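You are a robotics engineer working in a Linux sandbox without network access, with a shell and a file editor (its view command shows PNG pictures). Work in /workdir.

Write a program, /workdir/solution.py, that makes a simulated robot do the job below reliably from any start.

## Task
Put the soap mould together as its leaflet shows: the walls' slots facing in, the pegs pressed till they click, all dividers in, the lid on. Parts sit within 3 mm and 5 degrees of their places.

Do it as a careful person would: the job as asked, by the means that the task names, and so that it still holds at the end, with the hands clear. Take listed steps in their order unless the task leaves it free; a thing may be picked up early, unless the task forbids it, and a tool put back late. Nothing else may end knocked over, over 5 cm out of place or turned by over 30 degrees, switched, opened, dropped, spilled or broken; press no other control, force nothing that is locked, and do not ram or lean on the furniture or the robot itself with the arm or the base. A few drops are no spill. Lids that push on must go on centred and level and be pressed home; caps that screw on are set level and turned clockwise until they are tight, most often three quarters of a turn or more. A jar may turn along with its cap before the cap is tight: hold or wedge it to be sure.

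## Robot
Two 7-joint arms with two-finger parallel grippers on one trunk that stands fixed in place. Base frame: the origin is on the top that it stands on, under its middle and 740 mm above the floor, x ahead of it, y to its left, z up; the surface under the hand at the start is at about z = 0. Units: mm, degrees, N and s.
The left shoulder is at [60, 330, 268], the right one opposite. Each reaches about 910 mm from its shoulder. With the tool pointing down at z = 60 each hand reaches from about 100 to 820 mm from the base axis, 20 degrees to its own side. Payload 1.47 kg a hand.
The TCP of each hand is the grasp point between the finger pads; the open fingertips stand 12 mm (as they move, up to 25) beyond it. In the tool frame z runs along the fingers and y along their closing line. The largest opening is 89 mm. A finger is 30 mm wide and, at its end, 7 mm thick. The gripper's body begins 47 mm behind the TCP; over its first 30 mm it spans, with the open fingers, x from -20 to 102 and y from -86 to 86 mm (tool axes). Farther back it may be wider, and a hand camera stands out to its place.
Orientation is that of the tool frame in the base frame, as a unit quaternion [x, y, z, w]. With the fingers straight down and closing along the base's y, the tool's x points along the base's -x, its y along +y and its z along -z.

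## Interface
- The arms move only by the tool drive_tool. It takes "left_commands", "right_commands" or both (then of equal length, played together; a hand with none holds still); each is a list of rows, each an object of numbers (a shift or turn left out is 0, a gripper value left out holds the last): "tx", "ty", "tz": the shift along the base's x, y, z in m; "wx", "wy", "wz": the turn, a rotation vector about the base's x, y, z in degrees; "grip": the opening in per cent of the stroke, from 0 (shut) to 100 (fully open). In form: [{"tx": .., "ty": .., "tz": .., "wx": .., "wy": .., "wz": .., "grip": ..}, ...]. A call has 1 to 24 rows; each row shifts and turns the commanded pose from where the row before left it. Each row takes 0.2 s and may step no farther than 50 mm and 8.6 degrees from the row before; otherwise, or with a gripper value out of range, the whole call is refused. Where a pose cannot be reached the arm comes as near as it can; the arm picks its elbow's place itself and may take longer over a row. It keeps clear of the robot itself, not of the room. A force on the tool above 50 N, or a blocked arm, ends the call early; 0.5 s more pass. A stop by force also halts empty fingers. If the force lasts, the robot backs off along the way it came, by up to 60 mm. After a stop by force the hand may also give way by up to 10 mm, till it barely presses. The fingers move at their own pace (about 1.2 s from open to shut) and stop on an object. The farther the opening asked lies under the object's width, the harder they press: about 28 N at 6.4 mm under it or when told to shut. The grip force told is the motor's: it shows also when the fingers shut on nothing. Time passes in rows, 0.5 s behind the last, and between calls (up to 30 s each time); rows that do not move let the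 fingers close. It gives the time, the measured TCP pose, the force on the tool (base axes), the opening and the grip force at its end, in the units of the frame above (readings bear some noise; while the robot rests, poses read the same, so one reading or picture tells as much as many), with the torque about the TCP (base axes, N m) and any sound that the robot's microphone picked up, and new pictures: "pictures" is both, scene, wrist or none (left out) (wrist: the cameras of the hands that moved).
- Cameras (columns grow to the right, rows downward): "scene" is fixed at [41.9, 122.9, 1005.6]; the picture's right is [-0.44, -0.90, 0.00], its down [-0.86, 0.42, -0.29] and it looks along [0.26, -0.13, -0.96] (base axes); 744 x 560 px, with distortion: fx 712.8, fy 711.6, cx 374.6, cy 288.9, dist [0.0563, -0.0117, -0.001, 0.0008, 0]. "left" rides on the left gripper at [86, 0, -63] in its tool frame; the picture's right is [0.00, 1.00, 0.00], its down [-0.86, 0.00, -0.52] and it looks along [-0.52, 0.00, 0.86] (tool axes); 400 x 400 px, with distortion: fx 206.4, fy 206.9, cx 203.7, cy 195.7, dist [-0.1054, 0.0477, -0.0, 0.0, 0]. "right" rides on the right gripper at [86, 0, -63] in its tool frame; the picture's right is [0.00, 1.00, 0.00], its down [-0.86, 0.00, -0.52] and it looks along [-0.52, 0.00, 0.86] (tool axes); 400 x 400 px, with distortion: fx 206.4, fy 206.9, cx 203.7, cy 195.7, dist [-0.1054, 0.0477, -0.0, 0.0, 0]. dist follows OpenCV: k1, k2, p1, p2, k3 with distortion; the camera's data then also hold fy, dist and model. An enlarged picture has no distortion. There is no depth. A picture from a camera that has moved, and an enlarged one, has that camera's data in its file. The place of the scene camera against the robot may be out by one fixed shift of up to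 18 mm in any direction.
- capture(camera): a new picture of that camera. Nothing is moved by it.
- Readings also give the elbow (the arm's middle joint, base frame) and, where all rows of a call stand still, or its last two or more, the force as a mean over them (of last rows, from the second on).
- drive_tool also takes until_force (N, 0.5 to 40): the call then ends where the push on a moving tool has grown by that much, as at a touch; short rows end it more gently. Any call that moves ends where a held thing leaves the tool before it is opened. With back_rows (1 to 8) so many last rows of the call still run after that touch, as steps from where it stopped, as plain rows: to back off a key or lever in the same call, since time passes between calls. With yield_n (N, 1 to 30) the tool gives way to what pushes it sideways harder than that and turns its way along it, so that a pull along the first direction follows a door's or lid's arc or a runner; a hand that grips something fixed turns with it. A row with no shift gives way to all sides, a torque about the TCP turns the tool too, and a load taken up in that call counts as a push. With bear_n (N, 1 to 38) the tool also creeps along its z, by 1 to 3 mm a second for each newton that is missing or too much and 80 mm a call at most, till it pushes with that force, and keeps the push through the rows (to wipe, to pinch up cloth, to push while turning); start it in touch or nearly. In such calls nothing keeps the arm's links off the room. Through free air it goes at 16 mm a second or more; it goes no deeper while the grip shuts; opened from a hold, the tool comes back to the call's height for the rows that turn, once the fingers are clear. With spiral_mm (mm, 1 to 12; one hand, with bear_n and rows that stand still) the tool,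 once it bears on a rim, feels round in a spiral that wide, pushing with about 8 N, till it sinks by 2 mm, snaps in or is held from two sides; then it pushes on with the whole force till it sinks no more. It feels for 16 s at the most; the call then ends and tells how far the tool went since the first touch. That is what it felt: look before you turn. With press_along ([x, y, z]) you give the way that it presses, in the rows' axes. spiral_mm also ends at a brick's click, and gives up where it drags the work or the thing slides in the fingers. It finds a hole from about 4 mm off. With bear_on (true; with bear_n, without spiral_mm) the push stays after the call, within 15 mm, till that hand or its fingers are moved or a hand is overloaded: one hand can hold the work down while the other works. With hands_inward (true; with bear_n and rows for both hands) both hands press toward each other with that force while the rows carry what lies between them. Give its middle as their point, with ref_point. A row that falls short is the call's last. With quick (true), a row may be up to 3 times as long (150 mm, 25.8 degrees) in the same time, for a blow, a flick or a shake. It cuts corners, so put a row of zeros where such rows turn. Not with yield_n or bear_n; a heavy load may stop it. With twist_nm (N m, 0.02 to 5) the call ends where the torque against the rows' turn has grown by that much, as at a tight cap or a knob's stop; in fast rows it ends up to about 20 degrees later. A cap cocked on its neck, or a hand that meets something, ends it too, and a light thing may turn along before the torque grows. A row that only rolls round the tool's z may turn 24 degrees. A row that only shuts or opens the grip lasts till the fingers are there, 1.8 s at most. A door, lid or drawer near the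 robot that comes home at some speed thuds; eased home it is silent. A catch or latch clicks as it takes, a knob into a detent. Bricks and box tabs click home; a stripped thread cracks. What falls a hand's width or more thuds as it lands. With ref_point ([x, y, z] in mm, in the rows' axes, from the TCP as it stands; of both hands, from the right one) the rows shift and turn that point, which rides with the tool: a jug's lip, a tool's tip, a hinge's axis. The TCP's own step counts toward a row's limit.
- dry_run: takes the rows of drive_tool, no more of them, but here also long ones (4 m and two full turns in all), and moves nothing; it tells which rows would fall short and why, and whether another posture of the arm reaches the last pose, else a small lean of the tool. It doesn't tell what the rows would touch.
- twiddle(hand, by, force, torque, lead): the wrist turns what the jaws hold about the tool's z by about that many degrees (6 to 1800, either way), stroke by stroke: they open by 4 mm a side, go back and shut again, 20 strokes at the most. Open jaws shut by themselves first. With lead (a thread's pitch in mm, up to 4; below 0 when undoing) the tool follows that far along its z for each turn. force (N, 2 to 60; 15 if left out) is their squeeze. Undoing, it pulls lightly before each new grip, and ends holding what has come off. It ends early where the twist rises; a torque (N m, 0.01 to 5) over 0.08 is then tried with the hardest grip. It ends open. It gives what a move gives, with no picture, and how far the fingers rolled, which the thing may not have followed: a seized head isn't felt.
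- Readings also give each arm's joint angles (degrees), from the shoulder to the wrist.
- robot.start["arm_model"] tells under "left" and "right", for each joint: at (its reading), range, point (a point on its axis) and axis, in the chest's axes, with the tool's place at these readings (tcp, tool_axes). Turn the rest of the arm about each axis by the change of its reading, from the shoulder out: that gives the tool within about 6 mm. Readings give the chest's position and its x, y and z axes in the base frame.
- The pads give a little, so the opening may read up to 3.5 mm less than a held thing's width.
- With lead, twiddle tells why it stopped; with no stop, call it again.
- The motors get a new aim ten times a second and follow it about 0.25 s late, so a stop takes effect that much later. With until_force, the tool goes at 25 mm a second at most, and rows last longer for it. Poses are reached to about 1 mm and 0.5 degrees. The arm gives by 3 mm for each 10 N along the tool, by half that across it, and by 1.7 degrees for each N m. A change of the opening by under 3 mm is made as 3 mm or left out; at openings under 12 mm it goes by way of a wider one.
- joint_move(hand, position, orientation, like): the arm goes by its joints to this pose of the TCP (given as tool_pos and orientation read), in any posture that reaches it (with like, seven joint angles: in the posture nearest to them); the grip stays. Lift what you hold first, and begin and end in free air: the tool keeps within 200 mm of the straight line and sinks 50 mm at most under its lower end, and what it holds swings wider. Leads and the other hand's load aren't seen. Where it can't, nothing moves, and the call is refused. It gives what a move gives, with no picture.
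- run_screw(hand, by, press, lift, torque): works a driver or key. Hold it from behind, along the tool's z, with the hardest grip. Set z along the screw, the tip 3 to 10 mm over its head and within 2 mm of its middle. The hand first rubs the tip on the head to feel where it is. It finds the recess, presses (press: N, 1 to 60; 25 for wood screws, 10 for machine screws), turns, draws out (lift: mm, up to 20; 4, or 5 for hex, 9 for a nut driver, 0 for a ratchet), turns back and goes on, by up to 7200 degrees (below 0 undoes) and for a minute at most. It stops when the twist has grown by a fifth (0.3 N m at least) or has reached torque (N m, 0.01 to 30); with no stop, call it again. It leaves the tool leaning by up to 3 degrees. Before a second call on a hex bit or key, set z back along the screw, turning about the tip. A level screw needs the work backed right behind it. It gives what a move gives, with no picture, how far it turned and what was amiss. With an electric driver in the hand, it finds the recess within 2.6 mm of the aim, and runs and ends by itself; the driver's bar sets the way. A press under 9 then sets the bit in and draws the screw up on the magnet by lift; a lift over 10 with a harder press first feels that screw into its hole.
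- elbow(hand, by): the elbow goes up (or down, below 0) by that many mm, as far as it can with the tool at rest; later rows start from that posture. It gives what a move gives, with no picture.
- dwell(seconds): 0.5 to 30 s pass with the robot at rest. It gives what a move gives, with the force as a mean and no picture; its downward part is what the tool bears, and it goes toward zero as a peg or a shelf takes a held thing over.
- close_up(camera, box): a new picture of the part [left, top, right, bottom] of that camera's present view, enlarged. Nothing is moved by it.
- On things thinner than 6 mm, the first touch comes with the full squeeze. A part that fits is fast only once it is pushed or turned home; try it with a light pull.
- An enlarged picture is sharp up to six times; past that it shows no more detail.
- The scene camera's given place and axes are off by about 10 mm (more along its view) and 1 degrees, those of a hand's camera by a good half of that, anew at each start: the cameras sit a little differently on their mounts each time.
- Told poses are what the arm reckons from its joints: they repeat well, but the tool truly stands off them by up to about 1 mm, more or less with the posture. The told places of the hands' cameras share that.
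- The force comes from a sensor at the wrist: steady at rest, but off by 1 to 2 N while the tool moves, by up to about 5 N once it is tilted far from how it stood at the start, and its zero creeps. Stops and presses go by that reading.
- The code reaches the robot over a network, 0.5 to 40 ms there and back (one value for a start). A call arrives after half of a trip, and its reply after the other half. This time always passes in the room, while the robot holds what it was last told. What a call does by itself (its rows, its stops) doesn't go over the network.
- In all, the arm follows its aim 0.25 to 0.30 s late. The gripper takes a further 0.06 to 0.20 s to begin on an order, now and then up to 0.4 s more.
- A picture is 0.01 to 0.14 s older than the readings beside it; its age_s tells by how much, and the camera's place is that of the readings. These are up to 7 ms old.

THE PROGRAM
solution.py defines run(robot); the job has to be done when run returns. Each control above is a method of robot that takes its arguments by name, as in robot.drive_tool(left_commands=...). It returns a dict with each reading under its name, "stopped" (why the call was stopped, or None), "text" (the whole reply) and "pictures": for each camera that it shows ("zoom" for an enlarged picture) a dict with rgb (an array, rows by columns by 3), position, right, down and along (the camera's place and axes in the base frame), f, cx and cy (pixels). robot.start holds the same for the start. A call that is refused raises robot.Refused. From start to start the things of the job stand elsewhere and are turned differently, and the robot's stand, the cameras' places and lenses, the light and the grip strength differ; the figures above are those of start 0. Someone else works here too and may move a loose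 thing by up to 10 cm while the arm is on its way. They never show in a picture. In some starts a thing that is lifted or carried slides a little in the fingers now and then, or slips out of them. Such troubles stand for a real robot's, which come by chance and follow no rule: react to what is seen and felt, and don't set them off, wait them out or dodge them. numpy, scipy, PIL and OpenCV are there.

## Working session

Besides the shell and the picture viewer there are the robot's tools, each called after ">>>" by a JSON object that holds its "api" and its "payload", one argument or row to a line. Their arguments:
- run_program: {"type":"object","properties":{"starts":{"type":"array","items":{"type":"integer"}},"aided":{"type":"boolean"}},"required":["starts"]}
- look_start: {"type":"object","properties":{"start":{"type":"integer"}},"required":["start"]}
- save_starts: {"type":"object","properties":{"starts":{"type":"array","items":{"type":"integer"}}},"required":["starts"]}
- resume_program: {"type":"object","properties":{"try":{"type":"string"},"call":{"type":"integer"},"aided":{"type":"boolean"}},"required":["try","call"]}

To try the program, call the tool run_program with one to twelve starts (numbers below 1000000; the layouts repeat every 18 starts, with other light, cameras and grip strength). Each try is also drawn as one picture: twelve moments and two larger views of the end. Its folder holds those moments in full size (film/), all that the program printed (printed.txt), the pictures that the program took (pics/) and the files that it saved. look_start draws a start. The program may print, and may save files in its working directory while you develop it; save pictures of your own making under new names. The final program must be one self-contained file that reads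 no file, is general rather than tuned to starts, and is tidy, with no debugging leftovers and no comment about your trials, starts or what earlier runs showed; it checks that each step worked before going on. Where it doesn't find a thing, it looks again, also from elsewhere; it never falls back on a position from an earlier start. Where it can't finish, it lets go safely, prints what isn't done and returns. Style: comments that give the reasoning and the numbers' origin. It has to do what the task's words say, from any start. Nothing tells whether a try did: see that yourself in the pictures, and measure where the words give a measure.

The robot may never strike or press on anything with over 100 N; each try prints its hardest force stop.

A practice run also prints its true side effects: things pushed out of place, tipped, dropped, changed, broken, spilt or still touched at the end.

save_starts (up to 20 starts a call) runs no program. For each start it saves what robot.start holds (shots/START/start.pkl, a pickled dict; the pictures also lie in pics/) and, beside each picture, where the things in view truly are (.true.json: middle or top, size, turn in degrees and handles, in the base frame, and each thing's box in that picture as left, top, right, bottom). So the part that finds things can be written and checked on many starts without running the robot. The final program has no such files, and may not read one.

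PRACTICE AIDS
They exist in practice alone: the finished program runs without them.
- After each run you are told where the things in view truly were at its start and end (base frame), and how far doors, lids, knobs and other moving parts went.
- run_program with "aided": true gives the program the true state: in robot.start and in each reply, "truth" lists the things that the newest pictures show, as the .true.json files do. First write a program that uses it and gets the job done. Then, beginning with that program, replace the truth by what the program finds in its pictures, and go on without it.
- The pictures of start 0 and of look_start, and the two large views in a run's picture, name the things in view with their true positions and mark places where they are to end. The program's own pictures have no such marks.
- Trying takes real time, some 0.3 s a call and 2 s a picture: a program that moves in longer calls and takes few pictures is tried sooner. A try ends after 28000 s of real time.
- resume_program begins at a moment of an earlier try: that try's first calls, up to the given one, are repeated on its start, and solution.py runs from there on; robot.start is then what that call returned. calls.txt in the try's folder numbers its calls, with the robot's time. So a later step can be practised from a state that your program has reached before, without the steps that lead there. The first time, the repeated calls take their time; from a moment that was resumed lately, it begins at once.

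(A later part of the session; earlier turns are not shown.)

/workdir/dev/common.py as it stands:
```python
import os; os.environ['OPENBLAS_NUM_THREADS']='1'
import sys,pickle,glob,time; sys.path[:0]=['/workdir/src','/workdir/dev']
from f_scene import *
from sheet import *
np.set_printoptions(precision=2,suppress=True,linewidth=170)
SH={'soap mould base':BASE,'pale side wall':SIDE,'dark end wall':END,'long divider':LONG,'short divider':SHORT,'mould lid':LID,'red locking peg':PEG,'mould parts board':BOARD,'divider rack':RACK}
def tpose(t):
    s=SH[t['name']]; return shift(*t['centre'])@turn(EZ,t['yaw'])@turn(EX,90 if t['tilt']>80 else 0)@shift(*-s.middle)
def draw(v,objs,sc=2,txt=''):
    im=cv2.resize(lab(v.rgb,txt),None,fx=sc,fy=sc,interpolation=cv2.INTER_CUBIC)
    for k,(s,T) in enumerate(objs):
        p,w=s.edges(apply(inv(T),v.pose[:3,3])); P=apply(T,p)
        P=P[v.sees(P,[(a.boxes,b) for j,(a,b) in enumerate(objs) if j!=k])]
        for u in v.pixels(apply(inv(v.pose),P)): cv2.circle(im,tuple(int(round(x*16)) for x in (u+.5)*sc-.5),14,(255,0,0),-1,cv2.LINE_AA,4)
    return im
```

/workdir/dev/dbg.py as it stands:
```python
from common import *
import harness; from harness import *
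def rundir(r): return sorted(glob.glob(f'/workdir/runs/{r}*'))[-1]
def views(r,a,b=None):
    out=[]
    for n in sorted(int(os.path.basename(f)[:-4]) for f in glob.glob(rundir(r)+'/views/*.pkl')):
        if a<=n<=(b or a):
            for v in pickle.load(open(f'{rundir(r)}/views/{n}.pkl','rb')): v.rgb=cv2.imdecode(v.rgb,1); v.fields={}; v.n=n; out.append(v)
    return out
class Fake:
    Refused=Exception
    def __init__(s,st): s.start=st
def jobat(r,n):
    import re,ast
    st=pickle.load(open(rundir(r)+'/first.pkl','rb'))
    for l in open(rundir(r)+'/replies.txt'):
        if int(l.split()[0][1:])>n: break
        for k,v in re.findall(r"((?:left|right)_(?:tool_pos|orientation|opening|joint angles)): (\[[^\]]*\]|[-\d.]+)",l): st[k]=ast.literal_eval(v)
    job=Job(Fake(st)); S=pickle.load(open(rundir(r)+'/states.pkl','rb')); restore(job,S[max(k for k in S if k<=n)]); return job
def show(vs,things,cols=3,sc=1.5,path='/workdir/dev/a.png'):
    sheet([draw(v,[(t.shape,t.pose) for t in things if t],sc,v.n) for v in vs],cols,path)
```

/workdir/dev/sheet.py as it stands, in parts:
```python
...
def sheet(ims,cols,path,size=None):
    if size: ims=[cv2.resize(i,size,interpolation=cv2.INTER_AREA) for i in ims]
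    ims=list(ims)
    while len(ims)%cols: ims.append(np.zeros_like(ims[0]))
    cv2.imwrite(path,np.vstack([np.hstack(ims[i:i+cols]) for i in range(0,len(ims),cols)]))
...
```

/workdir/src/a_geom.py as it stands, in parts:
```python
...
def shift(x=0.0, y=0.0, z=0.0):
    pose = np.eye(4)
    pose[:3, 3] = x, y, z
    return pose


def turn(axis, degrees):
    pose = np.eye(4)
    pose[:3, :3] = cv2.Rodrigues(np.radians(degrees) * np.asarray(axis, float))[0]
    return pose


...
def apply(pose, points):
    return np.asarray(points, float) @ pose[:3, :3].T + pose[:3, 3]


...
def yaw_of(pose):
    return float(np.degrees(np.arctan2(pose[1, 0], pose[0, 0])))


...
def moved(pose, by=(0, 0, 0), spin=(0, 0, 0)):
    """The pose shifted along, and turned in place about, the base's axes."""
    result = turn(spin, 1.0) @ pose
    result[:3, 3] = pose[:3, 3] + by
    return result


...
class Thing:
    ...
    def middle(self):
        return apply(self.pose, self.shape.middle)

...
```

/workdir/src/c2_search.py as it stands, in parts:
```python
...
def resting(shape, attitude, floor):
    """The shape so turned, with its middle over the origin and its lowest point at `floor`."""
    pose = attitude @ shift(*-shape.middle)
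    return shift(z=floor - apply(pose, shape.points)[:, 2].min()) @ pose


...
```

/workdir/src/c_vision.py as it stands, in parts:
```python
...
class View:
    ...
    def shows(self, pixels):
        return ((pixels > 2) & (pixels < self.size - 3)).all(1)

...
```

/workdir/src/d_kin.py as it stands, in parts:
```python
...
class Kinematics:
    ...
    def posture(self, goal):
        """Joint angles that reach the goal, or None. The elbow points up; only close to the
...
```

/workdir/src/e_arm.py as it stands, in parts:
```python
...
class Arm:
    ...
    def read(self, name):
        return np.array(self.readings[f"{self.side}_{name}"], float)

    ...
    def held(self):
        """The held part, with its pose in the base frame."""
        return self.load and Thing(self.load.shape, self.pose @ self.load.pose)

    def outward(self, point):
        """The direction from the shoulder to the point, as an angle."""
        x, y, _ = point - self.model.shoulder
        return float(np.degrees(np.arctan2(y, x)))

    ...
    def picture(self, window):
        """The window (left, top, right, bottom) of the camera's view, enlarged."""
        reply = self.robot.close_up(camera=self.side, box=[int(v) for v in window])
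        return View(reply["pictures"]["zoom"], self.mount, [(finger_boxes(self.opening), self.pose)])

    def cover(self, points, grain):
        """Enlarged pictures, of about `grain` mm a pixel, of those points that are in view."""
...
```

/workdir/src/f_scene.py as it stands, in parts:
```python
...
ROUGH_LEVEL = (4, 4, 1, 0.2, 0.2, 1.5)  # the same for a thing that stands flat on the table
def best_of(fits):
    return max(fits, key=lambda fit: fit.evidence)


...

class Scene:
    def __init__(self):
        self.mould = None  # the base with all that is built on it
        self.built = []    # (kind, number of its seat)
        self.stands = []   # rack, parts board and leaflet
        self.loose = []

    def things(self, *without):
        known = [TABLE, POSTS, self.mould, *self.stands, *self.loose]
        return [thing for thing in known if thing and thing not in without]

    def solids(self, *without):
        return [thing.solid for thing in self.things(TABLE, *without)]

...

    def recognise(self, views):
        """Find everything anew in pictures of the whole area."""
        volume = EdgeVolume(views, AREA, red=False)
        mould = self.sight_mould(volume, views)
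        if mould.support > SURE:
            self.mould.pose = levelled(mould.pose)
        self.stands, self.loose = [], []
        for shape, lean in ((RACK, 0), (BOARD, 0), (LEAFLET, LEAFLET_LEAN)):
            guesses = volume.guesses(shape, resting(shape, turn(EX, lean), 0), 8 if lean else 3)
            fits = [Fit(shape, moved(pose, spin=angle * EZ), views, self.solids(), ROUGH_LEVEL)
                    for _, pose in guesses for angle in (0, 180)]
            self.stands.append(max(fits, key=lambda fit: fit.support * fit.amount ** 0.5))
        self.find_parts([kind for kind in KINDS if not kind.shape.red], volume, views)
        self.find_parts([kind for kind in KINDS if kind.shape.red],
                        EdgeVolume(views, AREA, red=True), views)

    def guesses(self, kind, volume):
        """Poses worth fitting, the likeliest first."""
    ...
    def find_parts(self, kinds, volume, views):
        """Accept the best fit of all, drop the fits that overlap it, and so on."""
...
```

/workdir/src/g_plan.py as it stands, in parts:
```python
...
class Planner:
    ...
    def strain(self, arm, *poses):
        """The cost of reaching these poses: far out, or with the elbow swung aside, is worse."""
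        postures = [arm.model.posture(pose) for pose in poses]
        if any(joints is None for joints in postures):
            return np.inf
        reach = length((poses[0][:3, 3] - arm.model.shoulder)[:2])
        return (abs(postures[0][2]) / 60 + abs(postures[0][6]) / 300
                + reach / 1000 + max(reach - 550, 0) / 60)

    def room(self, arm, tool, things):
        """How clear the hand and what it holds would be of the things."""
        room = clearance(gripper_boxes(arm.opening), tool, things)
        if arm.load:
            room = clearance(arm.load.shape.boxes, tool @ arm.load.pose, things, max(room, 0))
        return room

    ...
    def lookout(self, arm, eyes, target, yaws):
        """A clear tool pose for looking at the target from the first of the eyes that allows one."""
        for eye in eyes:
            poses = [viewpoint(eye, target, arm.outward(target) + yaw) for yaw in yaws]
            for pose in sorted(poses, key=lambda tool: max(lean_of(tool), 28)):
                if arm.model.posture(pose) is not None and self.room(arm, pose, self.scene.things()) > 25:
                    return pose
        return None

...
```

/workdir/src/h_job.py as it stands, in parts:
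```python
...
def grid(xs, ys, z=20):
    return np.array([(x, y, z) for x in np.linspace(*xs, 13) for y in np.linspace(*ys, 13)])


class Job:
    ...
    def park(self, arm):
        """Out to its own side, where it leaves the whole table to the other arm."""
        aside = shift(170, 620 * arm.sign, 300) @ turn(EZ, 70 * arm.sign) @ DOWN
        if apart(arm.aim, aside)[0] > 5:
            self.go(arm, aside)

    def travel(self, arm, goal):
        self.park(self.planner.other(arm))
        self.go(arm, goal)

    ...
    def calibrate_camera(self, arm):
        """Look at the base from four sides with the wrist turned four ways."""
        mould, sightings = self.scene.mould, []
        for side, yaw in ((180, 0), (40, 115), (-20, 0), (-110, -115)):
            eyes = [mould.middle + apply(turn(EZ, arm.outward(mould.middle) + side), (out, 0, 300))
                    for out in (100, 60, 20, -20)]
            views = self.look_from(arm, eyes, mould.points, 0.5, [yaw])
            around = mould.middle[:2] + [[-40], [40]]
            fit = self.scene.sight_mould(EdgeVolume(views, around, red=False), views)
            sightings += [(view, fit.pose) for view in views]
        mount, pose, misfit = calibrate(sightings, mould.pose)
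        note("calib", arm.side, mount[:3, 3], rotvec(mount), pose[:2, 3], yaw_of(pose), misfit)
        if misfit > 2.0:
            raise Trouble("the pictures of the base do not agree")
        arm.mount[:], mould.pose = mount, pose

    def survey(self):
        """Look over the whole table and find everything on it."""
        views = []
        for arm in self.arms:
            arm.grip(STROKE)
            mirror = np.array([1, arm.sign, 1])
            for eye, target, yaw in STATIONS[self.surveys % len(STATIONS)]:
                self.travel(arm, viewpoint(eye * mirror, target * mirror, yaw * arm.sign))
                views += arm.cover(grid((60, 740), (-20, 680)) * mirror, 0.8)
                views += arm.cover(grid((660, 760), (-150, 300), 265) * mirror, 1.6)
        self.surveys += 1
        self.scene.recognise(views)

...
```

View /workdir/dev/a.png

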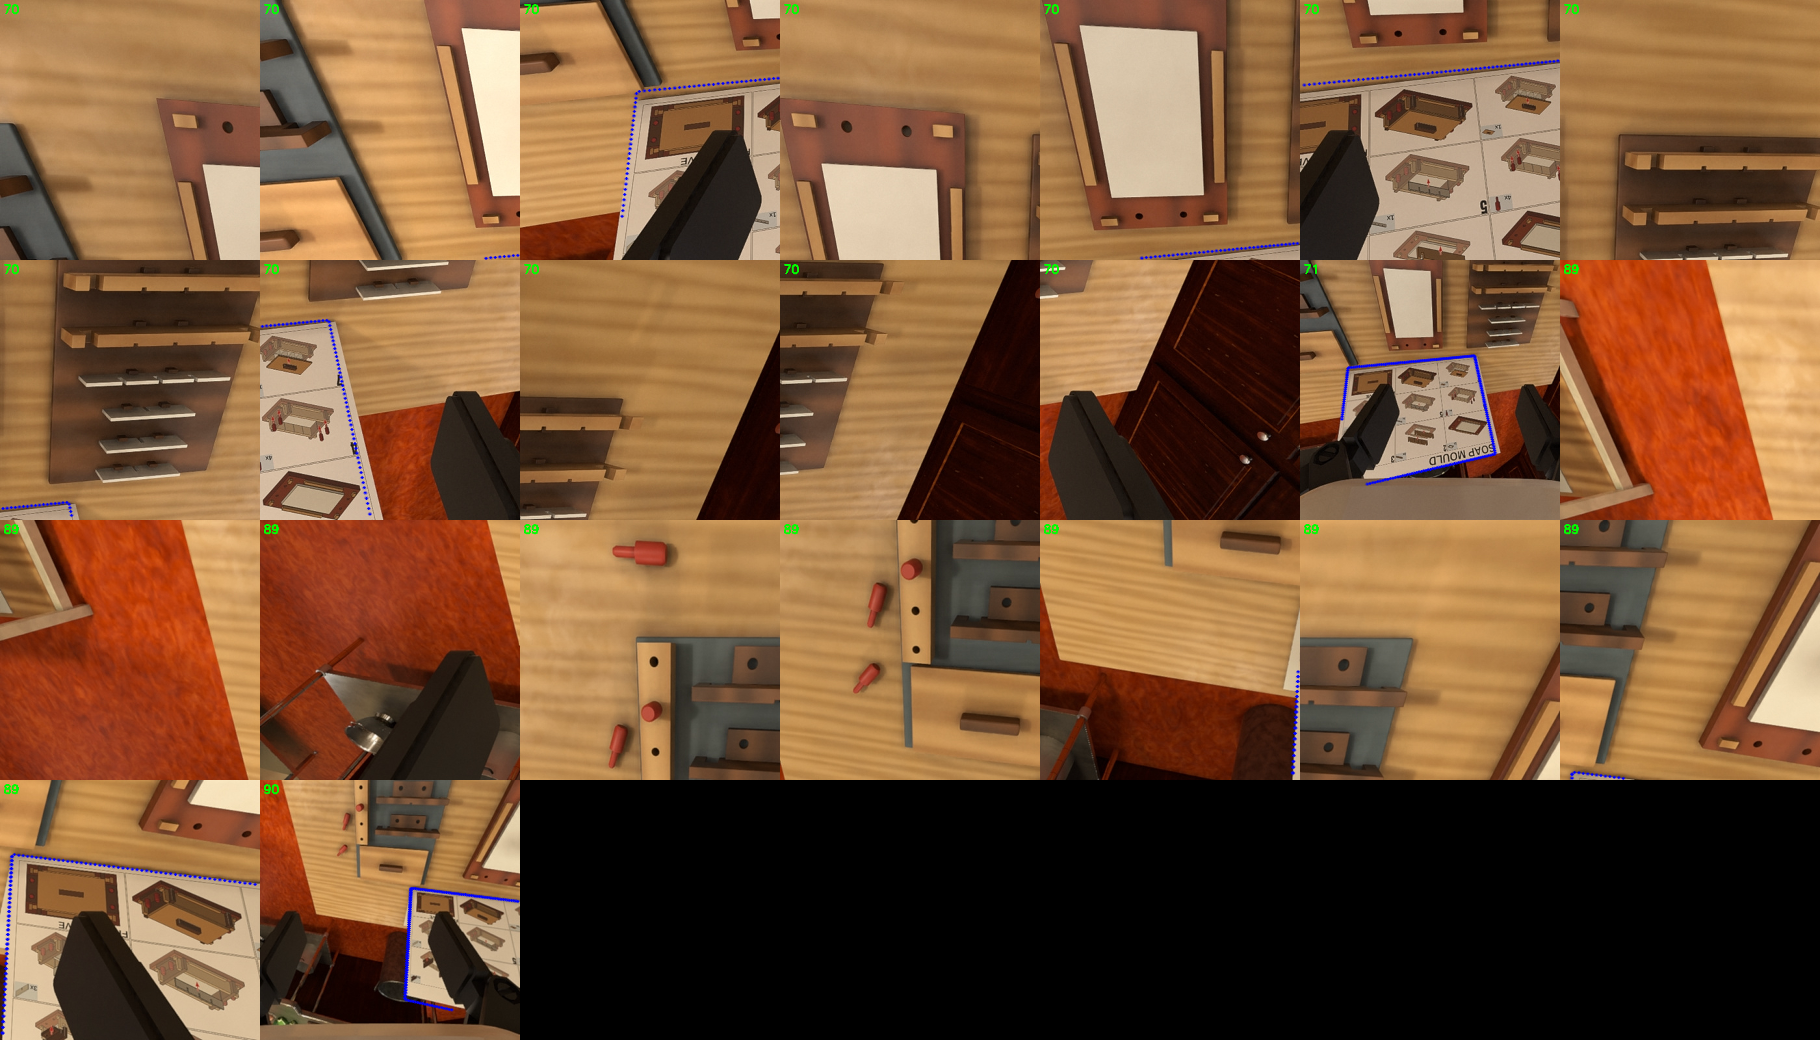

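```bash
cd /workdir; python3 - <<'E'
p='src/f_scene.py'; s=open(p).read()
a=s.index("        self.stands, self.loose = [], []\n        for shape, lean"); b=s.index("        self.find_parts([kind for kind in KINDS if not")
s=s[:a]+'''        self.stands, self.loose = [find_leaflet(overviews)], []
        for shape in (RACK, BOARD):
            self.stands.append(best_of(
                Fit(shape, pose @ turn(EZ, angle), views, self.solids(), ROUGH_LEVEL)
                for _, pose in volume.guesses(shape, np.eye(4), 1) for angle in (0, 180)))
'''+s[b:]
s=s.replace('''    def recognise(self, views):
        """Find everything anew in pictures of the whole area."""''','''    def recognise(self, views, overviews):
        """Find everything anew, in enlarged and in wide pictures of the whole area."""''')
s=s.replace('''class Scene:''','''def find_leaflet(views):
    """The leaflet faces the robot. Being white, it is bluer just inside its rim than outside."""
    rim = LEAFLET.points[LEAFLET.points[:, 1] == 0][::7]
    inward = -12 * np.trunc((rim - LEAFLET.middle) / (LEAFLET.high - LEAFLET.middle)) * (1, 0, 1)
    places = np.array([(x, y, 0) for x in range(400, 820, 12) for y in range(-450, 460, 12)])
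    best = (-np.inf, None)
    for yaw in range(-122, -57, 4):
        rest = turn(EZ, yaw) @ resting(LEAFLET, turn(EX, LEAFLET_LEAN), 0)
        score = np.zeros(len(places))
        for view in views:
            blue, shown = [], True
            for points in (rim + inward, rim - inward):
                points = (places[:, None] + apply(rest, points)).reshape(-1, 3)
                pixels = view.pixels(apply(inv(view.pose), points))
                shown = shown & view.shows(pixels)
                columns, rows = np.clip(pixels, 0, view.size - 1).astype(int).T
                blue.append(view.rgb[rows, columns, 2].astype(int))
            score += (np.clip(blue[0] - blue[1], -40, 40) * shown).reshape(len(places), -1).sum(1)
        if score.max() > best[0]:
            best = (score.max(), moved(rest, places[score.argmax()]))
    return Fit(LEAFLET, best[1], views, [], (8, 8, 1, 1, 0.2, 3))


class Scene:''')
open(p,'w').write(s)
p='src/h_job.py'; s=open(p).read()
s=s.replace('''        views = []
        for arm in self.arms:
            arm.grip''','''        views, overviews = [], []
        for arm in self.arms:
            arm.grip''')
s=s.replace('''                views += arm.cover(grid((60, 740), (-20, 680)) * mirror, 0.8)
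                views += arm.cover(grid((660, 760), (-150, 300), 265) * mirror, 1.6)
''','''                views += arm.cover(grid((100, 660), (20, 620)) * mirror, 0.8)
                overviews.append(arm.picture([0, 0, *arm.lens.size]))
''').replace("self.scene.recognise(views)","self.scene.recognise(views, overviews)")
s=s.replace("shift(170, 620 * arm.sign, 300) @ turn(EZ, 70 * arm.sign)","shift(190, 580 * arm.sign, 320) @ turn(EZ, 40 * arm.sign)")
a=s.index('        """Look at the base from four sides'); b=s.index("            around = ")
s=s[:a]+'''        """Look at the base from both sides, and with the wrist turned both ways."""
        mould, sightings = self.scene.mould, []
        above = shift(*mould.middle[:2], 250) @ turn(EZ, arm.outward(mould.middle))
        for aside, yaw in ((130, 0), (-20, 120), (20, -120), (-130, 0)):
            poses = (above @ shift(-back, aside) @ turn(EZ, yaw) @ DOWN for back in (40, 90, 140))
            self.travel(arm, min(poses, key=lambda pose: max(self.planner.strain(arm, pose), 2)))
            views = arm.cover(mould.points, 1.0)
'''+s[b:]
open(p,'w').write(s)
E
cat > dev/t9.py <<'E'
from dbg import *
vs=views('010',71)+views('010',90); t=time.time(); f=find_leaflet(vs); print(f.middle,f.support,time.time()-t)
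for f in sorted(glob.glob('/workdir/runs/007*/cal.pkl')):
    D=pickle.load(open(f,'rb')); t=[t for t in D['truth'] if 'leaflet' in t['name']][0]
    f=find_leaflet([v[0] for s,v in D['full']]); print(f.middle-t['centre'],round(yaw_of(f.pose)-t['yaw'],1),round(f.support,2))
E
python3 dev/t9.py; sed -n 20,22p runs/010*/replies.txt | cut -c1-1000; sed -n 1,40p runs/010*/calls.txt | cut -c1-60 | grep -v close_up
```

```text
[636.57 110.42 129.63] 0.5982983554399541 0.7152438163757324
[-1.77 -0.84 -0.01] 0.3 0.76
[-2.28 -0.31 -0.2 ] -0.3 0.66
[-2.25  1.23  0.18] -0.2 0.74
[-1.61  1.6   0.19] 0.2 0.77
[-1.1   5.47 -0.29] 0.0 0.66
[-3.77  4.37 -0.34] 0.2 0.67
[-0.27  0.04  0.22] 0.1 0.72
[-1.3  -3.89 -0.46] 0.0 0.73
[-1.45 -3.27 -0.09] -0.1 0.66
[-1.44  0.3   0.11] 0.2 0.74
[-1.04 -0.82 -0.3 ] -0.3 0.74
[-1.59  0.13  0.05] 0.1 0.69
#95 joint_move [('hand', 'left')] 'time: 92.7\nleft_tool_pos: [246.4, 391.7, 217.9]\nleft_orientation: [0.364, 0.923, -0.013, 0.119]\nleft_ft_force: [0.1, -0.3, 0.3]\nleft_wrist_torque: [0.03, 0.01, -0.02]\nleft_opening: 88.8\nleft_gripper_force: 0.0\nleft_joint angles: [-32.0, -72.2, -0.3, 168.2, 12.0, 77.3, 102.9]\nleft_elbow: [-163.1, 190.9, 407.9]\nright_tool_pos: [169.7, -620.1, 299.8]\nright_orientation: [0.819, -0.574, 0.001, -0.001]\nright_ft_force: [0.2, 0.0, 0.1]\nright_wrist_torque: [-0.01, 0.03, 0.0]\nright_opening: 88.8\nright_gripper_force: 0.0\nright_joint angles: [-67.1, -33.4, -1.7, 135.3, -0.9, 78.0, 1.6]\nright_elbow: [13.0, -223.1, 542.0]\nchest position: [-0.1, 0.2, 268.0]\nchest axes: [[1.0, 0.0, 0.0], [0.0, 1.0, 0.0], [0.0, 0.0, 1.0]]'
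#100 drive_tool [] "time: 95.3\nleft_tool_pos: [246.5, 391.8, 217.9]\nleft_orientation: [0.363, 0.924, -0.013, 0.119]\nleft_ft_force: [0.0, 0.0, 0.1]\nleft_mean force: [-0.06, -0.08, 0.19]\nleft_wrist_torque: [0.0, -0.02, -0.02]\nleft_opening: 26.0\nleft_gripper_force: 0.0\nleft_joint angles: [-32.0, -72.2, -0.2, 168.2, 12.0, 77.3, 102.9]\nleft_elbow: [-163.1, 190.9, 407.9]\nright_tool_pos: [169.7, -620.1, 299.8]\nright_orientation: [0.819, -0.574, 0.001, -0.001]\nright_ft_force: [0.4, -0.1, 0.2]\nright_mean force: [0.29, -0.04, 0.02]\nright_wrist_torque: [0.01, 0.06, 0.0]\nright_opening: 88.8\nright_gripper_force: 0.0\nright_joint angles: [-67.1, -33.4, -1.7, 135.3, -0.9, 78.0, 1.6]\nright_elbow: [13.0, -223.1, 542.0]\nleft joints allow a turn about the tool's z of: [350.0, -60.0]\nchest position: [-0.1, 0.2, 268.0]\nchest axes: [[1.0, 0.0, 0.0], [0.0, 1.0, 0.0], [0.0, 0.0, 1.0]]"
#101 joint_move [('hand', 'left')] 'time: 97.2\nleft_tool_pos: [264.7, 422.3, 114.2]\nleft_orientation: [0.698, 0.703, -0.094, 0.095]\nleft_ft_force: [0.6, -0.3, -0.4]\nleft_wrist_torque: [0.05, 0.04, -0.02]\nleft_opening: 26.0\nleft_gripper_force: 0.1\nleft_joint angles: [-35.5, -34.2, 0.1, 166.6, 15.1, 57.5, 45.7]\nleft_elbow: [-38.0, 259.9, 540.0]\nright_tool_pos: [169.7, -620.0, 299.8]\nright_orientation: [0.819, -0.574, 0.001, -0.001]\nright_ft_force: [0.2, 0.0, 0.0]\nright_wrist_torque: [0.01, 0.04, 0.0]\nright_opening: 88.8\nright_gripper_force: 0.0\nright_joint angles: [-67.1, -33.4, -1.7, 135.3, -0.9, 78.0, 1.6]\nright_elbow: [13.0, -223.1, 542.0]\nchest position: [-0.1, 0.2, 268.0]\nchest axes: [[1.0, -0.0001, -0.0001], [0.0001, 1.0, 0.0], [0.0001, 0.0, 1.0]]'
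1 3.6 s joint_move
2 6.7 s joint_move
9 9.9 s joint_move
14 13.3 s joint_move
19 16.6 s joint_move
24 20.1 s joint_move
29 23.5 s joint_move
30 26.6 s joint_move
35 30.1 s joint_move
40 33.5 s joint_move
```

```bash
cd /workdir; python3 - <<'E'
p='src/g_plan.py'; s=open(p).read()
s=s.replace('''                if arm.model.posture(pose) is not None and self.room(arm, pose, self.scene.things()) > 25:''','''                if self.strain(arm, pose) < 1.6 and self.room(arm, pose, self.scene.things()) > 25:''')
s=s.replace('''        return (abs(postures[0][2]) / 60 + abs(postures[0][6]) / 300
                + reach / 1000 + max(reach - 550, 0) / 60)''','''        _, lift, roll, *_, wrist = postures[0]
        return (max(-lift - 55, 0) / 15 + abs(roll) / 60 + abs(wrist) / 300
                + reach / 1000 + max(reach - 550, 0) / 60)''').replace("far out, or with the elbow swung aside, is worse","far out, or with the elbow back or aside, is worse")
open(p,'w').write(s)
E
```

```text
(no output)
```

>>> {"api": "run_program", "payload": {
  "starts": [1,3],
  "aided": true
}}

```text
start 1: the program ran to its end; ended at 314 s after 281 calls; force stops 0; side effects: mould peg1 is still touched; picture: runs/011_start1/film.png
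truly, at the start (base frame, mm): soap mould base middle [350.0, 124.0, 12.0], turned 176.0 degrees; pale side wall middle [264.0, 399.0, 32.0], turned -91.0 degrees; pale side wall middle [314.0, 398.0, 32.0], turned -91.0 degrees; long divider middle [362.0, 397.0, 25.0], turned -91.0 degrees; short divider middle [403.0, 396.0, 25.0], turned -91.0 degrees; short divider middle [445.0, 395.0, 25.0], turned -91.0 degrees; short divider middle [487.0, 394.0, 25.0], turned -91.0 degrees; dark end wall middle [258.0, -150.0, 32.0], turned -90.0 degrees; dark end wall middle [330.0, -150.0, 32.0], turned -90.0 degrees; mould lid middle [457.0, -180.0, 26.0], turned -90.0 degrees; red locking peg middle [168.0, -286.0, 8.0], turned -94.0 degrees; red locking peg middle [291.0, -268.0, 38.0], turned -90.0 degrees; red locking peg middle [336.0, -321.0, 8.0], turned -111.0 degrees; red locking peg middle [425.0, -341.0, 8.0], turned -131.0 degrees; mould parts board middle [375.0, -180.0, 18.0], turned -90.0 degrees; soap mould leaflet middle [637.0, 106.0, 133.0], turned -90.0 degrees
truly, at the end (base frame, mm): soap mould base middle [350.0, 123.0, 12.0], turned 176.0 degrees; pale side wall middle [355.0, 181.0, 39.0], turned 175.0 degrees; pale side wall middle [346.0, 66.0, 39.0], turned -5.0 degrees; long divider middle [361.0, 397.0, 25.0], turned -91.0 degrees; short divider middle [403.0, 396.0, 25.0], turned -91.0 degrees; short divider middle [445.0, 395.0, 25.0], turned -91.0 degrees; short divider middle [487.0, 394.0, 25.0], turned -91.0 degrees; dark end wall middle [244.0, 132.0, 39.0], turned -94.0 degrees; dark end wall middle [458.0, 115.0, 39.0], turned 86.0 degrees; mould lid middle [457.0, -180.0, 26.0], turned -90.0 degrees; red locking peg middle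 [168.0, -286.0, 8.0], turned -94.0 degrees; red locking peg middle [239.0, 158.0, 114.0], turned 74.0 degrees; divider rack middle [373.0, 397.0, 10.0], turned -91.0 degrees; soap mould leaflet middle [637.0, 106.0, 133.0], turned -90.0 degrees; mould parts board middle [375.0, -180.0, 18.0], turned -90.0 degrees
truly, parts that move: pink tart box lid turns from 90 (shut) to 0 (open) degrees: 0 at the start, 0 to 0 on the way, 0 at the end
last):
  File "/workdir/dev/harness.py", line 53, in guarded
    try: f()
         ~^^
  File "/workdir/src/h_job.py", line 295, in run
    self.seat(self.fetch(kind), kind)
    ~~~~~~~~~^^^^^^^^^^^^^^^^^^^^^^^^
  File "/workdir/src/h_job.py", line 265, in seat
    self.see_load(arm, views)
    ~~~~~~~~~~~~~^^^^^^^^^^^^
  File "/workdir/src/h_job.py", line 137, in see_load
    raise Trouble("it does not sit in the fingers as it should")
e_arm.Trouble: it does not sit in the fingers as it should

real 479 cpu 36

start 3: the program ran to its end; ended at 28 s after 18 calls; force stops 0; side effects: none; picture: runs/011_start3/film.png
truly, at the start (base frame, mm): soap mould base middle [321.0, 111.0, 12.0], turned 170.0 degrees; pale side wall middle [248.0, 393.0, 32.0], turned -86.0 degrees; pale side wall middle [298.0, 396.0, 32.0], turned -86.0 degrees; long divider middle [346.0, 400.0, 25.0], turned -86.0 degrees; short divider middle [388.0, 402.0, 25.0], turned -86.0 degrees; short divider middle [430.0, 405.0, 25.0], turned -86.0 degrees; short divider middle [472.0, 408.0, 25.0], turned -86.0 degrees; dark end wall middle [258.0, -150.0, 32.0], turned -90.0 degrees; dark end wall middle [330.0, -150.0, 32.0], turned -90.0 degrees; mould lid middle [457.0, -180.0, 26.0], turned -90.0 degrees; red locking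 peg middle [166.0, -276.0, 8.0], turned -161.0 degrees; red locking peg middle [232.0, -327.0, 8.0], turned -120.0 degrees; red locking peg middle [332.0, -268.0, 38.0], turned -90.0 degrees; red locking peg middle [474.0, -46.0, 8.0], turned 81.0 degrees; divider rack middle [358.0, 400.0, 10.0], turned -86.0 degrees; mould parts board middle [375.0, -180.0, 18.0], turned -90.0 degrees
truly, at the end (base frame, mm): soap mould base middle [321.0, 111.0, 12.0], turned 170.0 degrees; pale side wall middle [248.0, 393.0, 32.0], turned -86.0 degrees; pale side wall middle [298.0, 396.0, 32.0], turned -86.0 degrees; long divider middle [346.0, 400.0, 25.0], turned -86.0 degrees; short divider middle [388.0, 402.0, 25.0], turned -86.0 degrees; short divider middle [430.0, 405.0, 25.0], turned -86.0 degrees; short divider middle [472.0, 408.0, 25.0], turned -86.0 degrees; dark end wall middle [258.0, -150.0, 32.0], turned -90.0 degrees; dark end wall middle [330.0, -150.0, 32.0], turned -90.0 degrees; mould lid middle [457.0, -180.0, 26.0], turned -90.0 degrees; red locking peg middle [166.0, -276.0, 8.0], turned -161.0 degrees; red locking peg middle [232.0, -327.0, 8.0], turned -120.0 degrees; red locking peg middle [332.0, -268.0, 38.0], turned -90.0 degrees; red locking peg middle [474.0, -46.0, 8.0], turned 81.0 degrees; divider rack middle [358.0, 400.0, 10.0], turned -86.0 degrees
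  ~~~~~~~~~~~^^^^^^^^^^^^^^^^^^^^^^^^^^^^^^^^^^^^^^^^^^^^^^^^^^^^^^^^^^^^^^^^^^^^^^^^^^
  File "/workdir/src/h_job.py", line 49, in travel
    self.go(arm, goal)
    ~~~~~~~^^^^^^^^^^^
  File "/workdir/src/h_job.py", line 37, in go
    arm.jump(pose, joints)
    ~~~~~~~~^^^^^^^^^^^^^^
  File "/workdir/src/e_arm.py", line 106, in jump
    raise Trouble(f"the {self.side} arm cannot get there: {refusal}") from None
e_arm.Trouble: the right arm cannot get there: it found no way there; nothing moved

real 31 cpu 3
```

```bash
cd /workdir; cat runs/011*/log.txt | grep -v '^    ' | cut -c1-400
```

```text
#16 23s calib left [ 3.79  4.06 -5.31] [-0.15 -0.06 -0.03] [351.47 123.64] 176.04 0.14
#25 44s calib right [-0.49  3.48  3.46] [ 0.18  0.31 -0.23] [350.57 123.69] 176.03 0.15
#59 64s survey 24 21 leaflet0.56(637,108,133) rack0.54(375,397,9) board0.69(376,-181,18) lid0.75(458,-181,27) long0.73(363,397,24) end0.68(332,-151,32) side0.65(265,398,31) side0.66(315,397,31) end0.67(259,-151,31) short0.88(489,395,25) short0.88(447,395,25) short0.80(405,396,24) peg0.76(427,-342,9) peg0.74(169,-287,8) peg0.78(338,-322,10) peg0.88(292,-268,37)
#59 64s side wall
#68 95s   inspect 0.66 [264.61 398.78  31.88] [-0.23  0.38  1.17] 0.4
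#68 95s   pick left seat 0.6 lean 0 26.0 [ 0.    0.   44.92]
#73 99s   hover 0.88 [-0.65  0.22  0.21] [-0.1   0.06 -0.01]
#77 103s   down [-0.54 -0.37 -0.41] [-0.03  0.14  0.1 ] None
#78 104s   grip 12.0 12 [-0.3 -0.4  0.1]
#82 106s   load 0.79 0.79 146 [-0.19  0.11 -0.45] [-0.16  0.05  0.08]
#89 108s   load 0.73 0.73 148 [ 0.82 -0.23  0.56] [-0.19  0.14  0.03]
#89 108s   mould 0.76 728 [-0.63  0.82  0.32] [-0.07 -0.22  0.11]
#96 111s   load 0.74 0.74 153 [-0.11 -0.17  0.05] [ 0.07  0.04 -0.11]
#96 111s   mould 0.76 662 [ 0.23 -0.14  0.53] [ 0.17 -0.26  0.04]
#98 114s   lower [ 0.32  0.02 -0.88] [-0.12  0.15  0.04] [-0.2 -0.1  0.6] stopped in row 8 (left hand): the force on the tool changed by as much as was asked; the commanded pose now lies on the row's line, as far along as the tool got
#109 122s   mould 0.76 1344 [-0.03 -0.5   0.42] [-0.03 -0.18 -0.15]
#109 122s   check 0.75 [ 0.73 -0.31 -0.05] [-0.27 -0.13  0.19]
#109 122s side wall
#115 129s   inspect 0.71 [314.08 397.79  31.52] [-0.6   0.38  0.38] 0.1
#115 129s   pick left seat 0.7 lean 0 26.0 [ 0.    0.   44.92]
#120 133s   hover 0.88 [-0.25  0.21  0.25] [-0.21 -0.06  0.01]
#124 137s   down [-0.37  0.18 -0.79] [ 0.11  0.08 -0.17] None
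#125 138s   grip 12.0 12 [-0.1 -0.2  0.4]
#129 141s   load 0.72 0.72 146 [ 0.29 -0.12 -0.38] [-0.15  0.03 -0.05]
#136 146s   load 0.78 0.78 140 [-0.5  -0.54 -0.14] [ 0.01 -0.45  0.  ]
#136 146s   mould 0.72 697 [-0.29 -0.37  0.62] [ 0.13 -0.26  0.1 ]
#143 148s   load 0.72 0.72 151 [0.13 0.01 0.32] [-0.01  0.21  0.01]
#143 148s   mould 0.7 694 [-0.35  0.02  0.23] [ 0.29 -0.28 -0.16]
#145 151s   lower [-0.27  0.11  5.86] [-0.15  0.17  0.16] [ 0.1 -0.3 -0.4] stopped in row 5 (left hand): the force on the tool changed by as much as was asked; the commanded pose now lies on the row's line, as far along as the tool got
#146 169s   spiral [-0.57 -0.29 -0.74] [-0.05 -0.07  0.51] time: 168.7
left_tool_pos: [345.8, 65.7, 59.0]
left_orientation: [0.031, 1.0, 0.001, 0.001]
left_ft_force: [1.7, 0.6, 4.6]
left_mean force: [-0.87, 0.41, 5.2]
left_wrist_torque: [0.06, -0.02, -0.18]
left_opening: 12.0
left_gripper_force: 25.4
left_joint angles: [41.3, 3.2, 1.5, 145.4, -0.4, 31.4, -1
#147 170s   lower [-0.57  0.01 -0.74] [-0.39 -0.17  0.28] [ 2.2 -1.5  0.2] stopped in row 2 (left hand): the force on the tool changed by as much as was asked; the commanded pose now lies on the row's line, as far along as the tool got
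#158 180s   mould 0.73 1503 [ 0.52  0.02 -0.23] [-0.12 -0.   -0.24]
#158 180s   check 0.72 [-0.58  0.35  0.46] [ 0.53 -0.26  0.14]
#158 180s end wall
#164 186s   inspect 0.73 [ 260.08 -150.52   32.22] [0.69 0.32 1.02] 0.1
#164 186s   pick right seat 0.6 lean 0 26.0 [ 0.    0.   44.92]
#169 194s   hover 0.82 [-1.28  0.67 -0.19] [-0.   -0.22 -0.04]
#173 198s   down [-0.25  0.14 -0.64] [0.12 0.18 0.07] None
#174 199s   grip 12.0 12 [0.  0.3 0.1]
#178 202s   load 0.78 0.77 184 [-0.69  0.18  0.58] [ 0.03 -0.12  0.09]
#184 204s   load 0.82 0.81 208 [ 0.22  0.28 -0.36] [-0.12 -0.35 -0.11]
#184 204s   mould 0.72 869 [-1.11  0.2  -0.17] [ 0.15 -0.07 -0.04]
#189 206s   load 0.8 0.8 148 [-0.13 -0.01 -0.18] [-0.01 -0.05  0.01]
#189 206s   mould 0.72 804 [-0.19  0.22  0.15] [ 0.16 -0.13  0.05]
#191 211s   lower [ 0.74 -0.11 23.51] [-0.21 -0.12  0.11] [-0.1  0.2 -0.3] stopped in row 15 (right hand): the force on the tool changed by as much as was asked; the commanded pose now lies on the row's line, as far along as the tool got
#192 230s   spiral [ 0.34  0.69 -0.99] [ 0.19 -0.21 -0.95] time: 230.1
left_tool_pos: [189.6, 579.9, 320.3]
left_orientation: [0.94, 0.342, 0.001, 0.0]
left_ft_force: [0.0, 0.2, 0.1]
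left_mean force: [-0.22, -0.07, -0.05]
left_wrist_torque: [-0.01, -0.01, 0.0]
left_opening: 88.4
left_gripper_force: 0.1
left_joint angles: [-64.2, -39.1, 1.2, 135.5, 0.7, 83.4
#193 231s   lower [ 1.14  0.29 -0.99] [ 0.2   0.11 -0.13] [0.1 0.4 0.4] stopped in row 2 (right hand): the force on the tool changed by as much as was asked; the commanded pose now lies on the row's line, as far along as the tool got
#202 242s   mould 0.81 870 [ 1.18 -0.73  0.14] [-0.23 -0.06 -0.17]
#202 242s   check 0.75 [ 0.3   0.29 -0.12] [0.3  0.04 0.1 ]
#202 242s end wall
#212 248s   inspect 0.74 [ 330.9  -150.17   31.91] [-0.62  0.62  0.2 ] 0.1
#212 248s   pick right seat 1.0 lean 0 26.0 [ 0.    0.   44.92]
#216 252s   hover 0.82 [-0.28 -0.24 -0.22] [ 0.17 -0.19 -0.01]
#220 256s   down [-0.04  0.06 -0.43] [-0.13  0.2  -0.15] None
#221 258s   grip 12.0 12 [0.1 0.2 0.2]
#225 260s   load 0.76 0.76 176 [ 0.15  0.54 -0.57] [ 0.07 -0.45 -0.13]
#234 265s   load 0.75 0.75 278 [ 0.5  -0.57  0.47] [0.11 0.19 0.07]
#234 265s   mould 0.76 1074 [-0.38 -0.22 -0.51] [-0.17 -0.1   0.02]
#241 266s   load 0.77 0.77 209 [-0.03  0.12 -0.04] [0.04 0.09 0.06]
#241 266s   mould 0.77 936 [-0.23  0.03 -0.33] [-0.14 -0.07 -0.05]
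#244 274s   lower [ 0.08 -0.06 -0.15] [ 0.06 -0.07  0.23] [0.3 0.4 0.1] stopped in row 3 (right hand): the force on the tool changed by as much as was asked; the commanded pose now lies on the row's line, as far along as the tool got
#257 287s   mould 0.68 1913 [ 1.58  0.6  -0.35] [ 0.26 -0.23  0.02]
#257 287s   check 0.7 [ 0.25 -0.48  0.8 ] [-0.29  0.69  0.44]
#257 287s peg
#263 299s   inspect 0.88 [ 291.75 -268.3    35.95] [-0.26  0.03 -1.38] 0.8
#263 299s   pick right seat 1.8 lean 1 30.0 [ 0.    0.   55.99]
#266 303s   hover 0.87 [-0.22  0.23 -0.05] [ 0.    0.01 -0.  ]
#270 307s   down [ 0.6  -0.41 -0.49] [0.17 0.01 0.14] None
#271 309s   grip 15.9 16.0 [0.  0.  0.7]
#274 311s   load 0.66 0.67 57 [-1.89  0.29 -0.02] [ 0.02 -0.15 -0.  ]
#281 314s   load 0.23 0.22 89 [-0.99 -0.3   0.51] [ 0.01 -0.11 -0.  ]
#281 314s Traceback (most recent call last):
  File "/workdir/dev/harness.py", line 53, in guarded
  File "/workdir/src/h_job.py", line 295, in run
  File "/workdir/src/h_job.py", line 265, in seat
  File "/workdir/src/h_job.py", line 137, in see_load
e_arm.Trouble: it does not sit in the fingers as it should

#16 24s calib left [-2.03  2.21  4.54] [-0.56 -0.96 -0.15] [320.77 111.38] 169.98 0.13
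#18 28s Traceback (most recent call last):
  File "/workdir/dev/harness.py", line 53, in guarded
  File "/workdir/src/h_job.py", line 290, in run
  File "/workdir/src/h_job.py", line 75, in calibrate_camera
  File "/workdir/src/h_job.py", line 49, in travel
  File "/workdir/src/h_job.py", line 37, in go
  File "/workdir/src/e_arm.py", line 106, in jump
e_arm.Trouble: the right arm cannot get there: it found no way there; nothing moved
```

```bash
cd /workdir; cat > dev/t9.py <<'E'
from dbg import *
j=jobat('011_start1',281); a=j.arms[1]
ims=[]
for n in (274,281):
    j=jobat('011_start1',n); a=j.arms[1]
    for v in views('011_start1',n):
        ims.append(draw(v,[(PEG,a.held.pose),(j.scene.mould.shape,j.scene.mould.pose)],1.2,n))
sheet(ims,4,'dev/a.png')
E
python3 dev/t9.py; grep -E '^#(146|192)' runs/011_start1/replies.txt | sed 's/.*chest axes//' 
```

```text
: [[1.0, 0.0, 0.0001], [0.0, 1.0, 0.0], [-0.0001, 0.0, 1.0]]"
: [[1.0, 0.0, 0.0], [0.0, 1.0, 0.0], [0.0, 0.0, 1.0]]"
```

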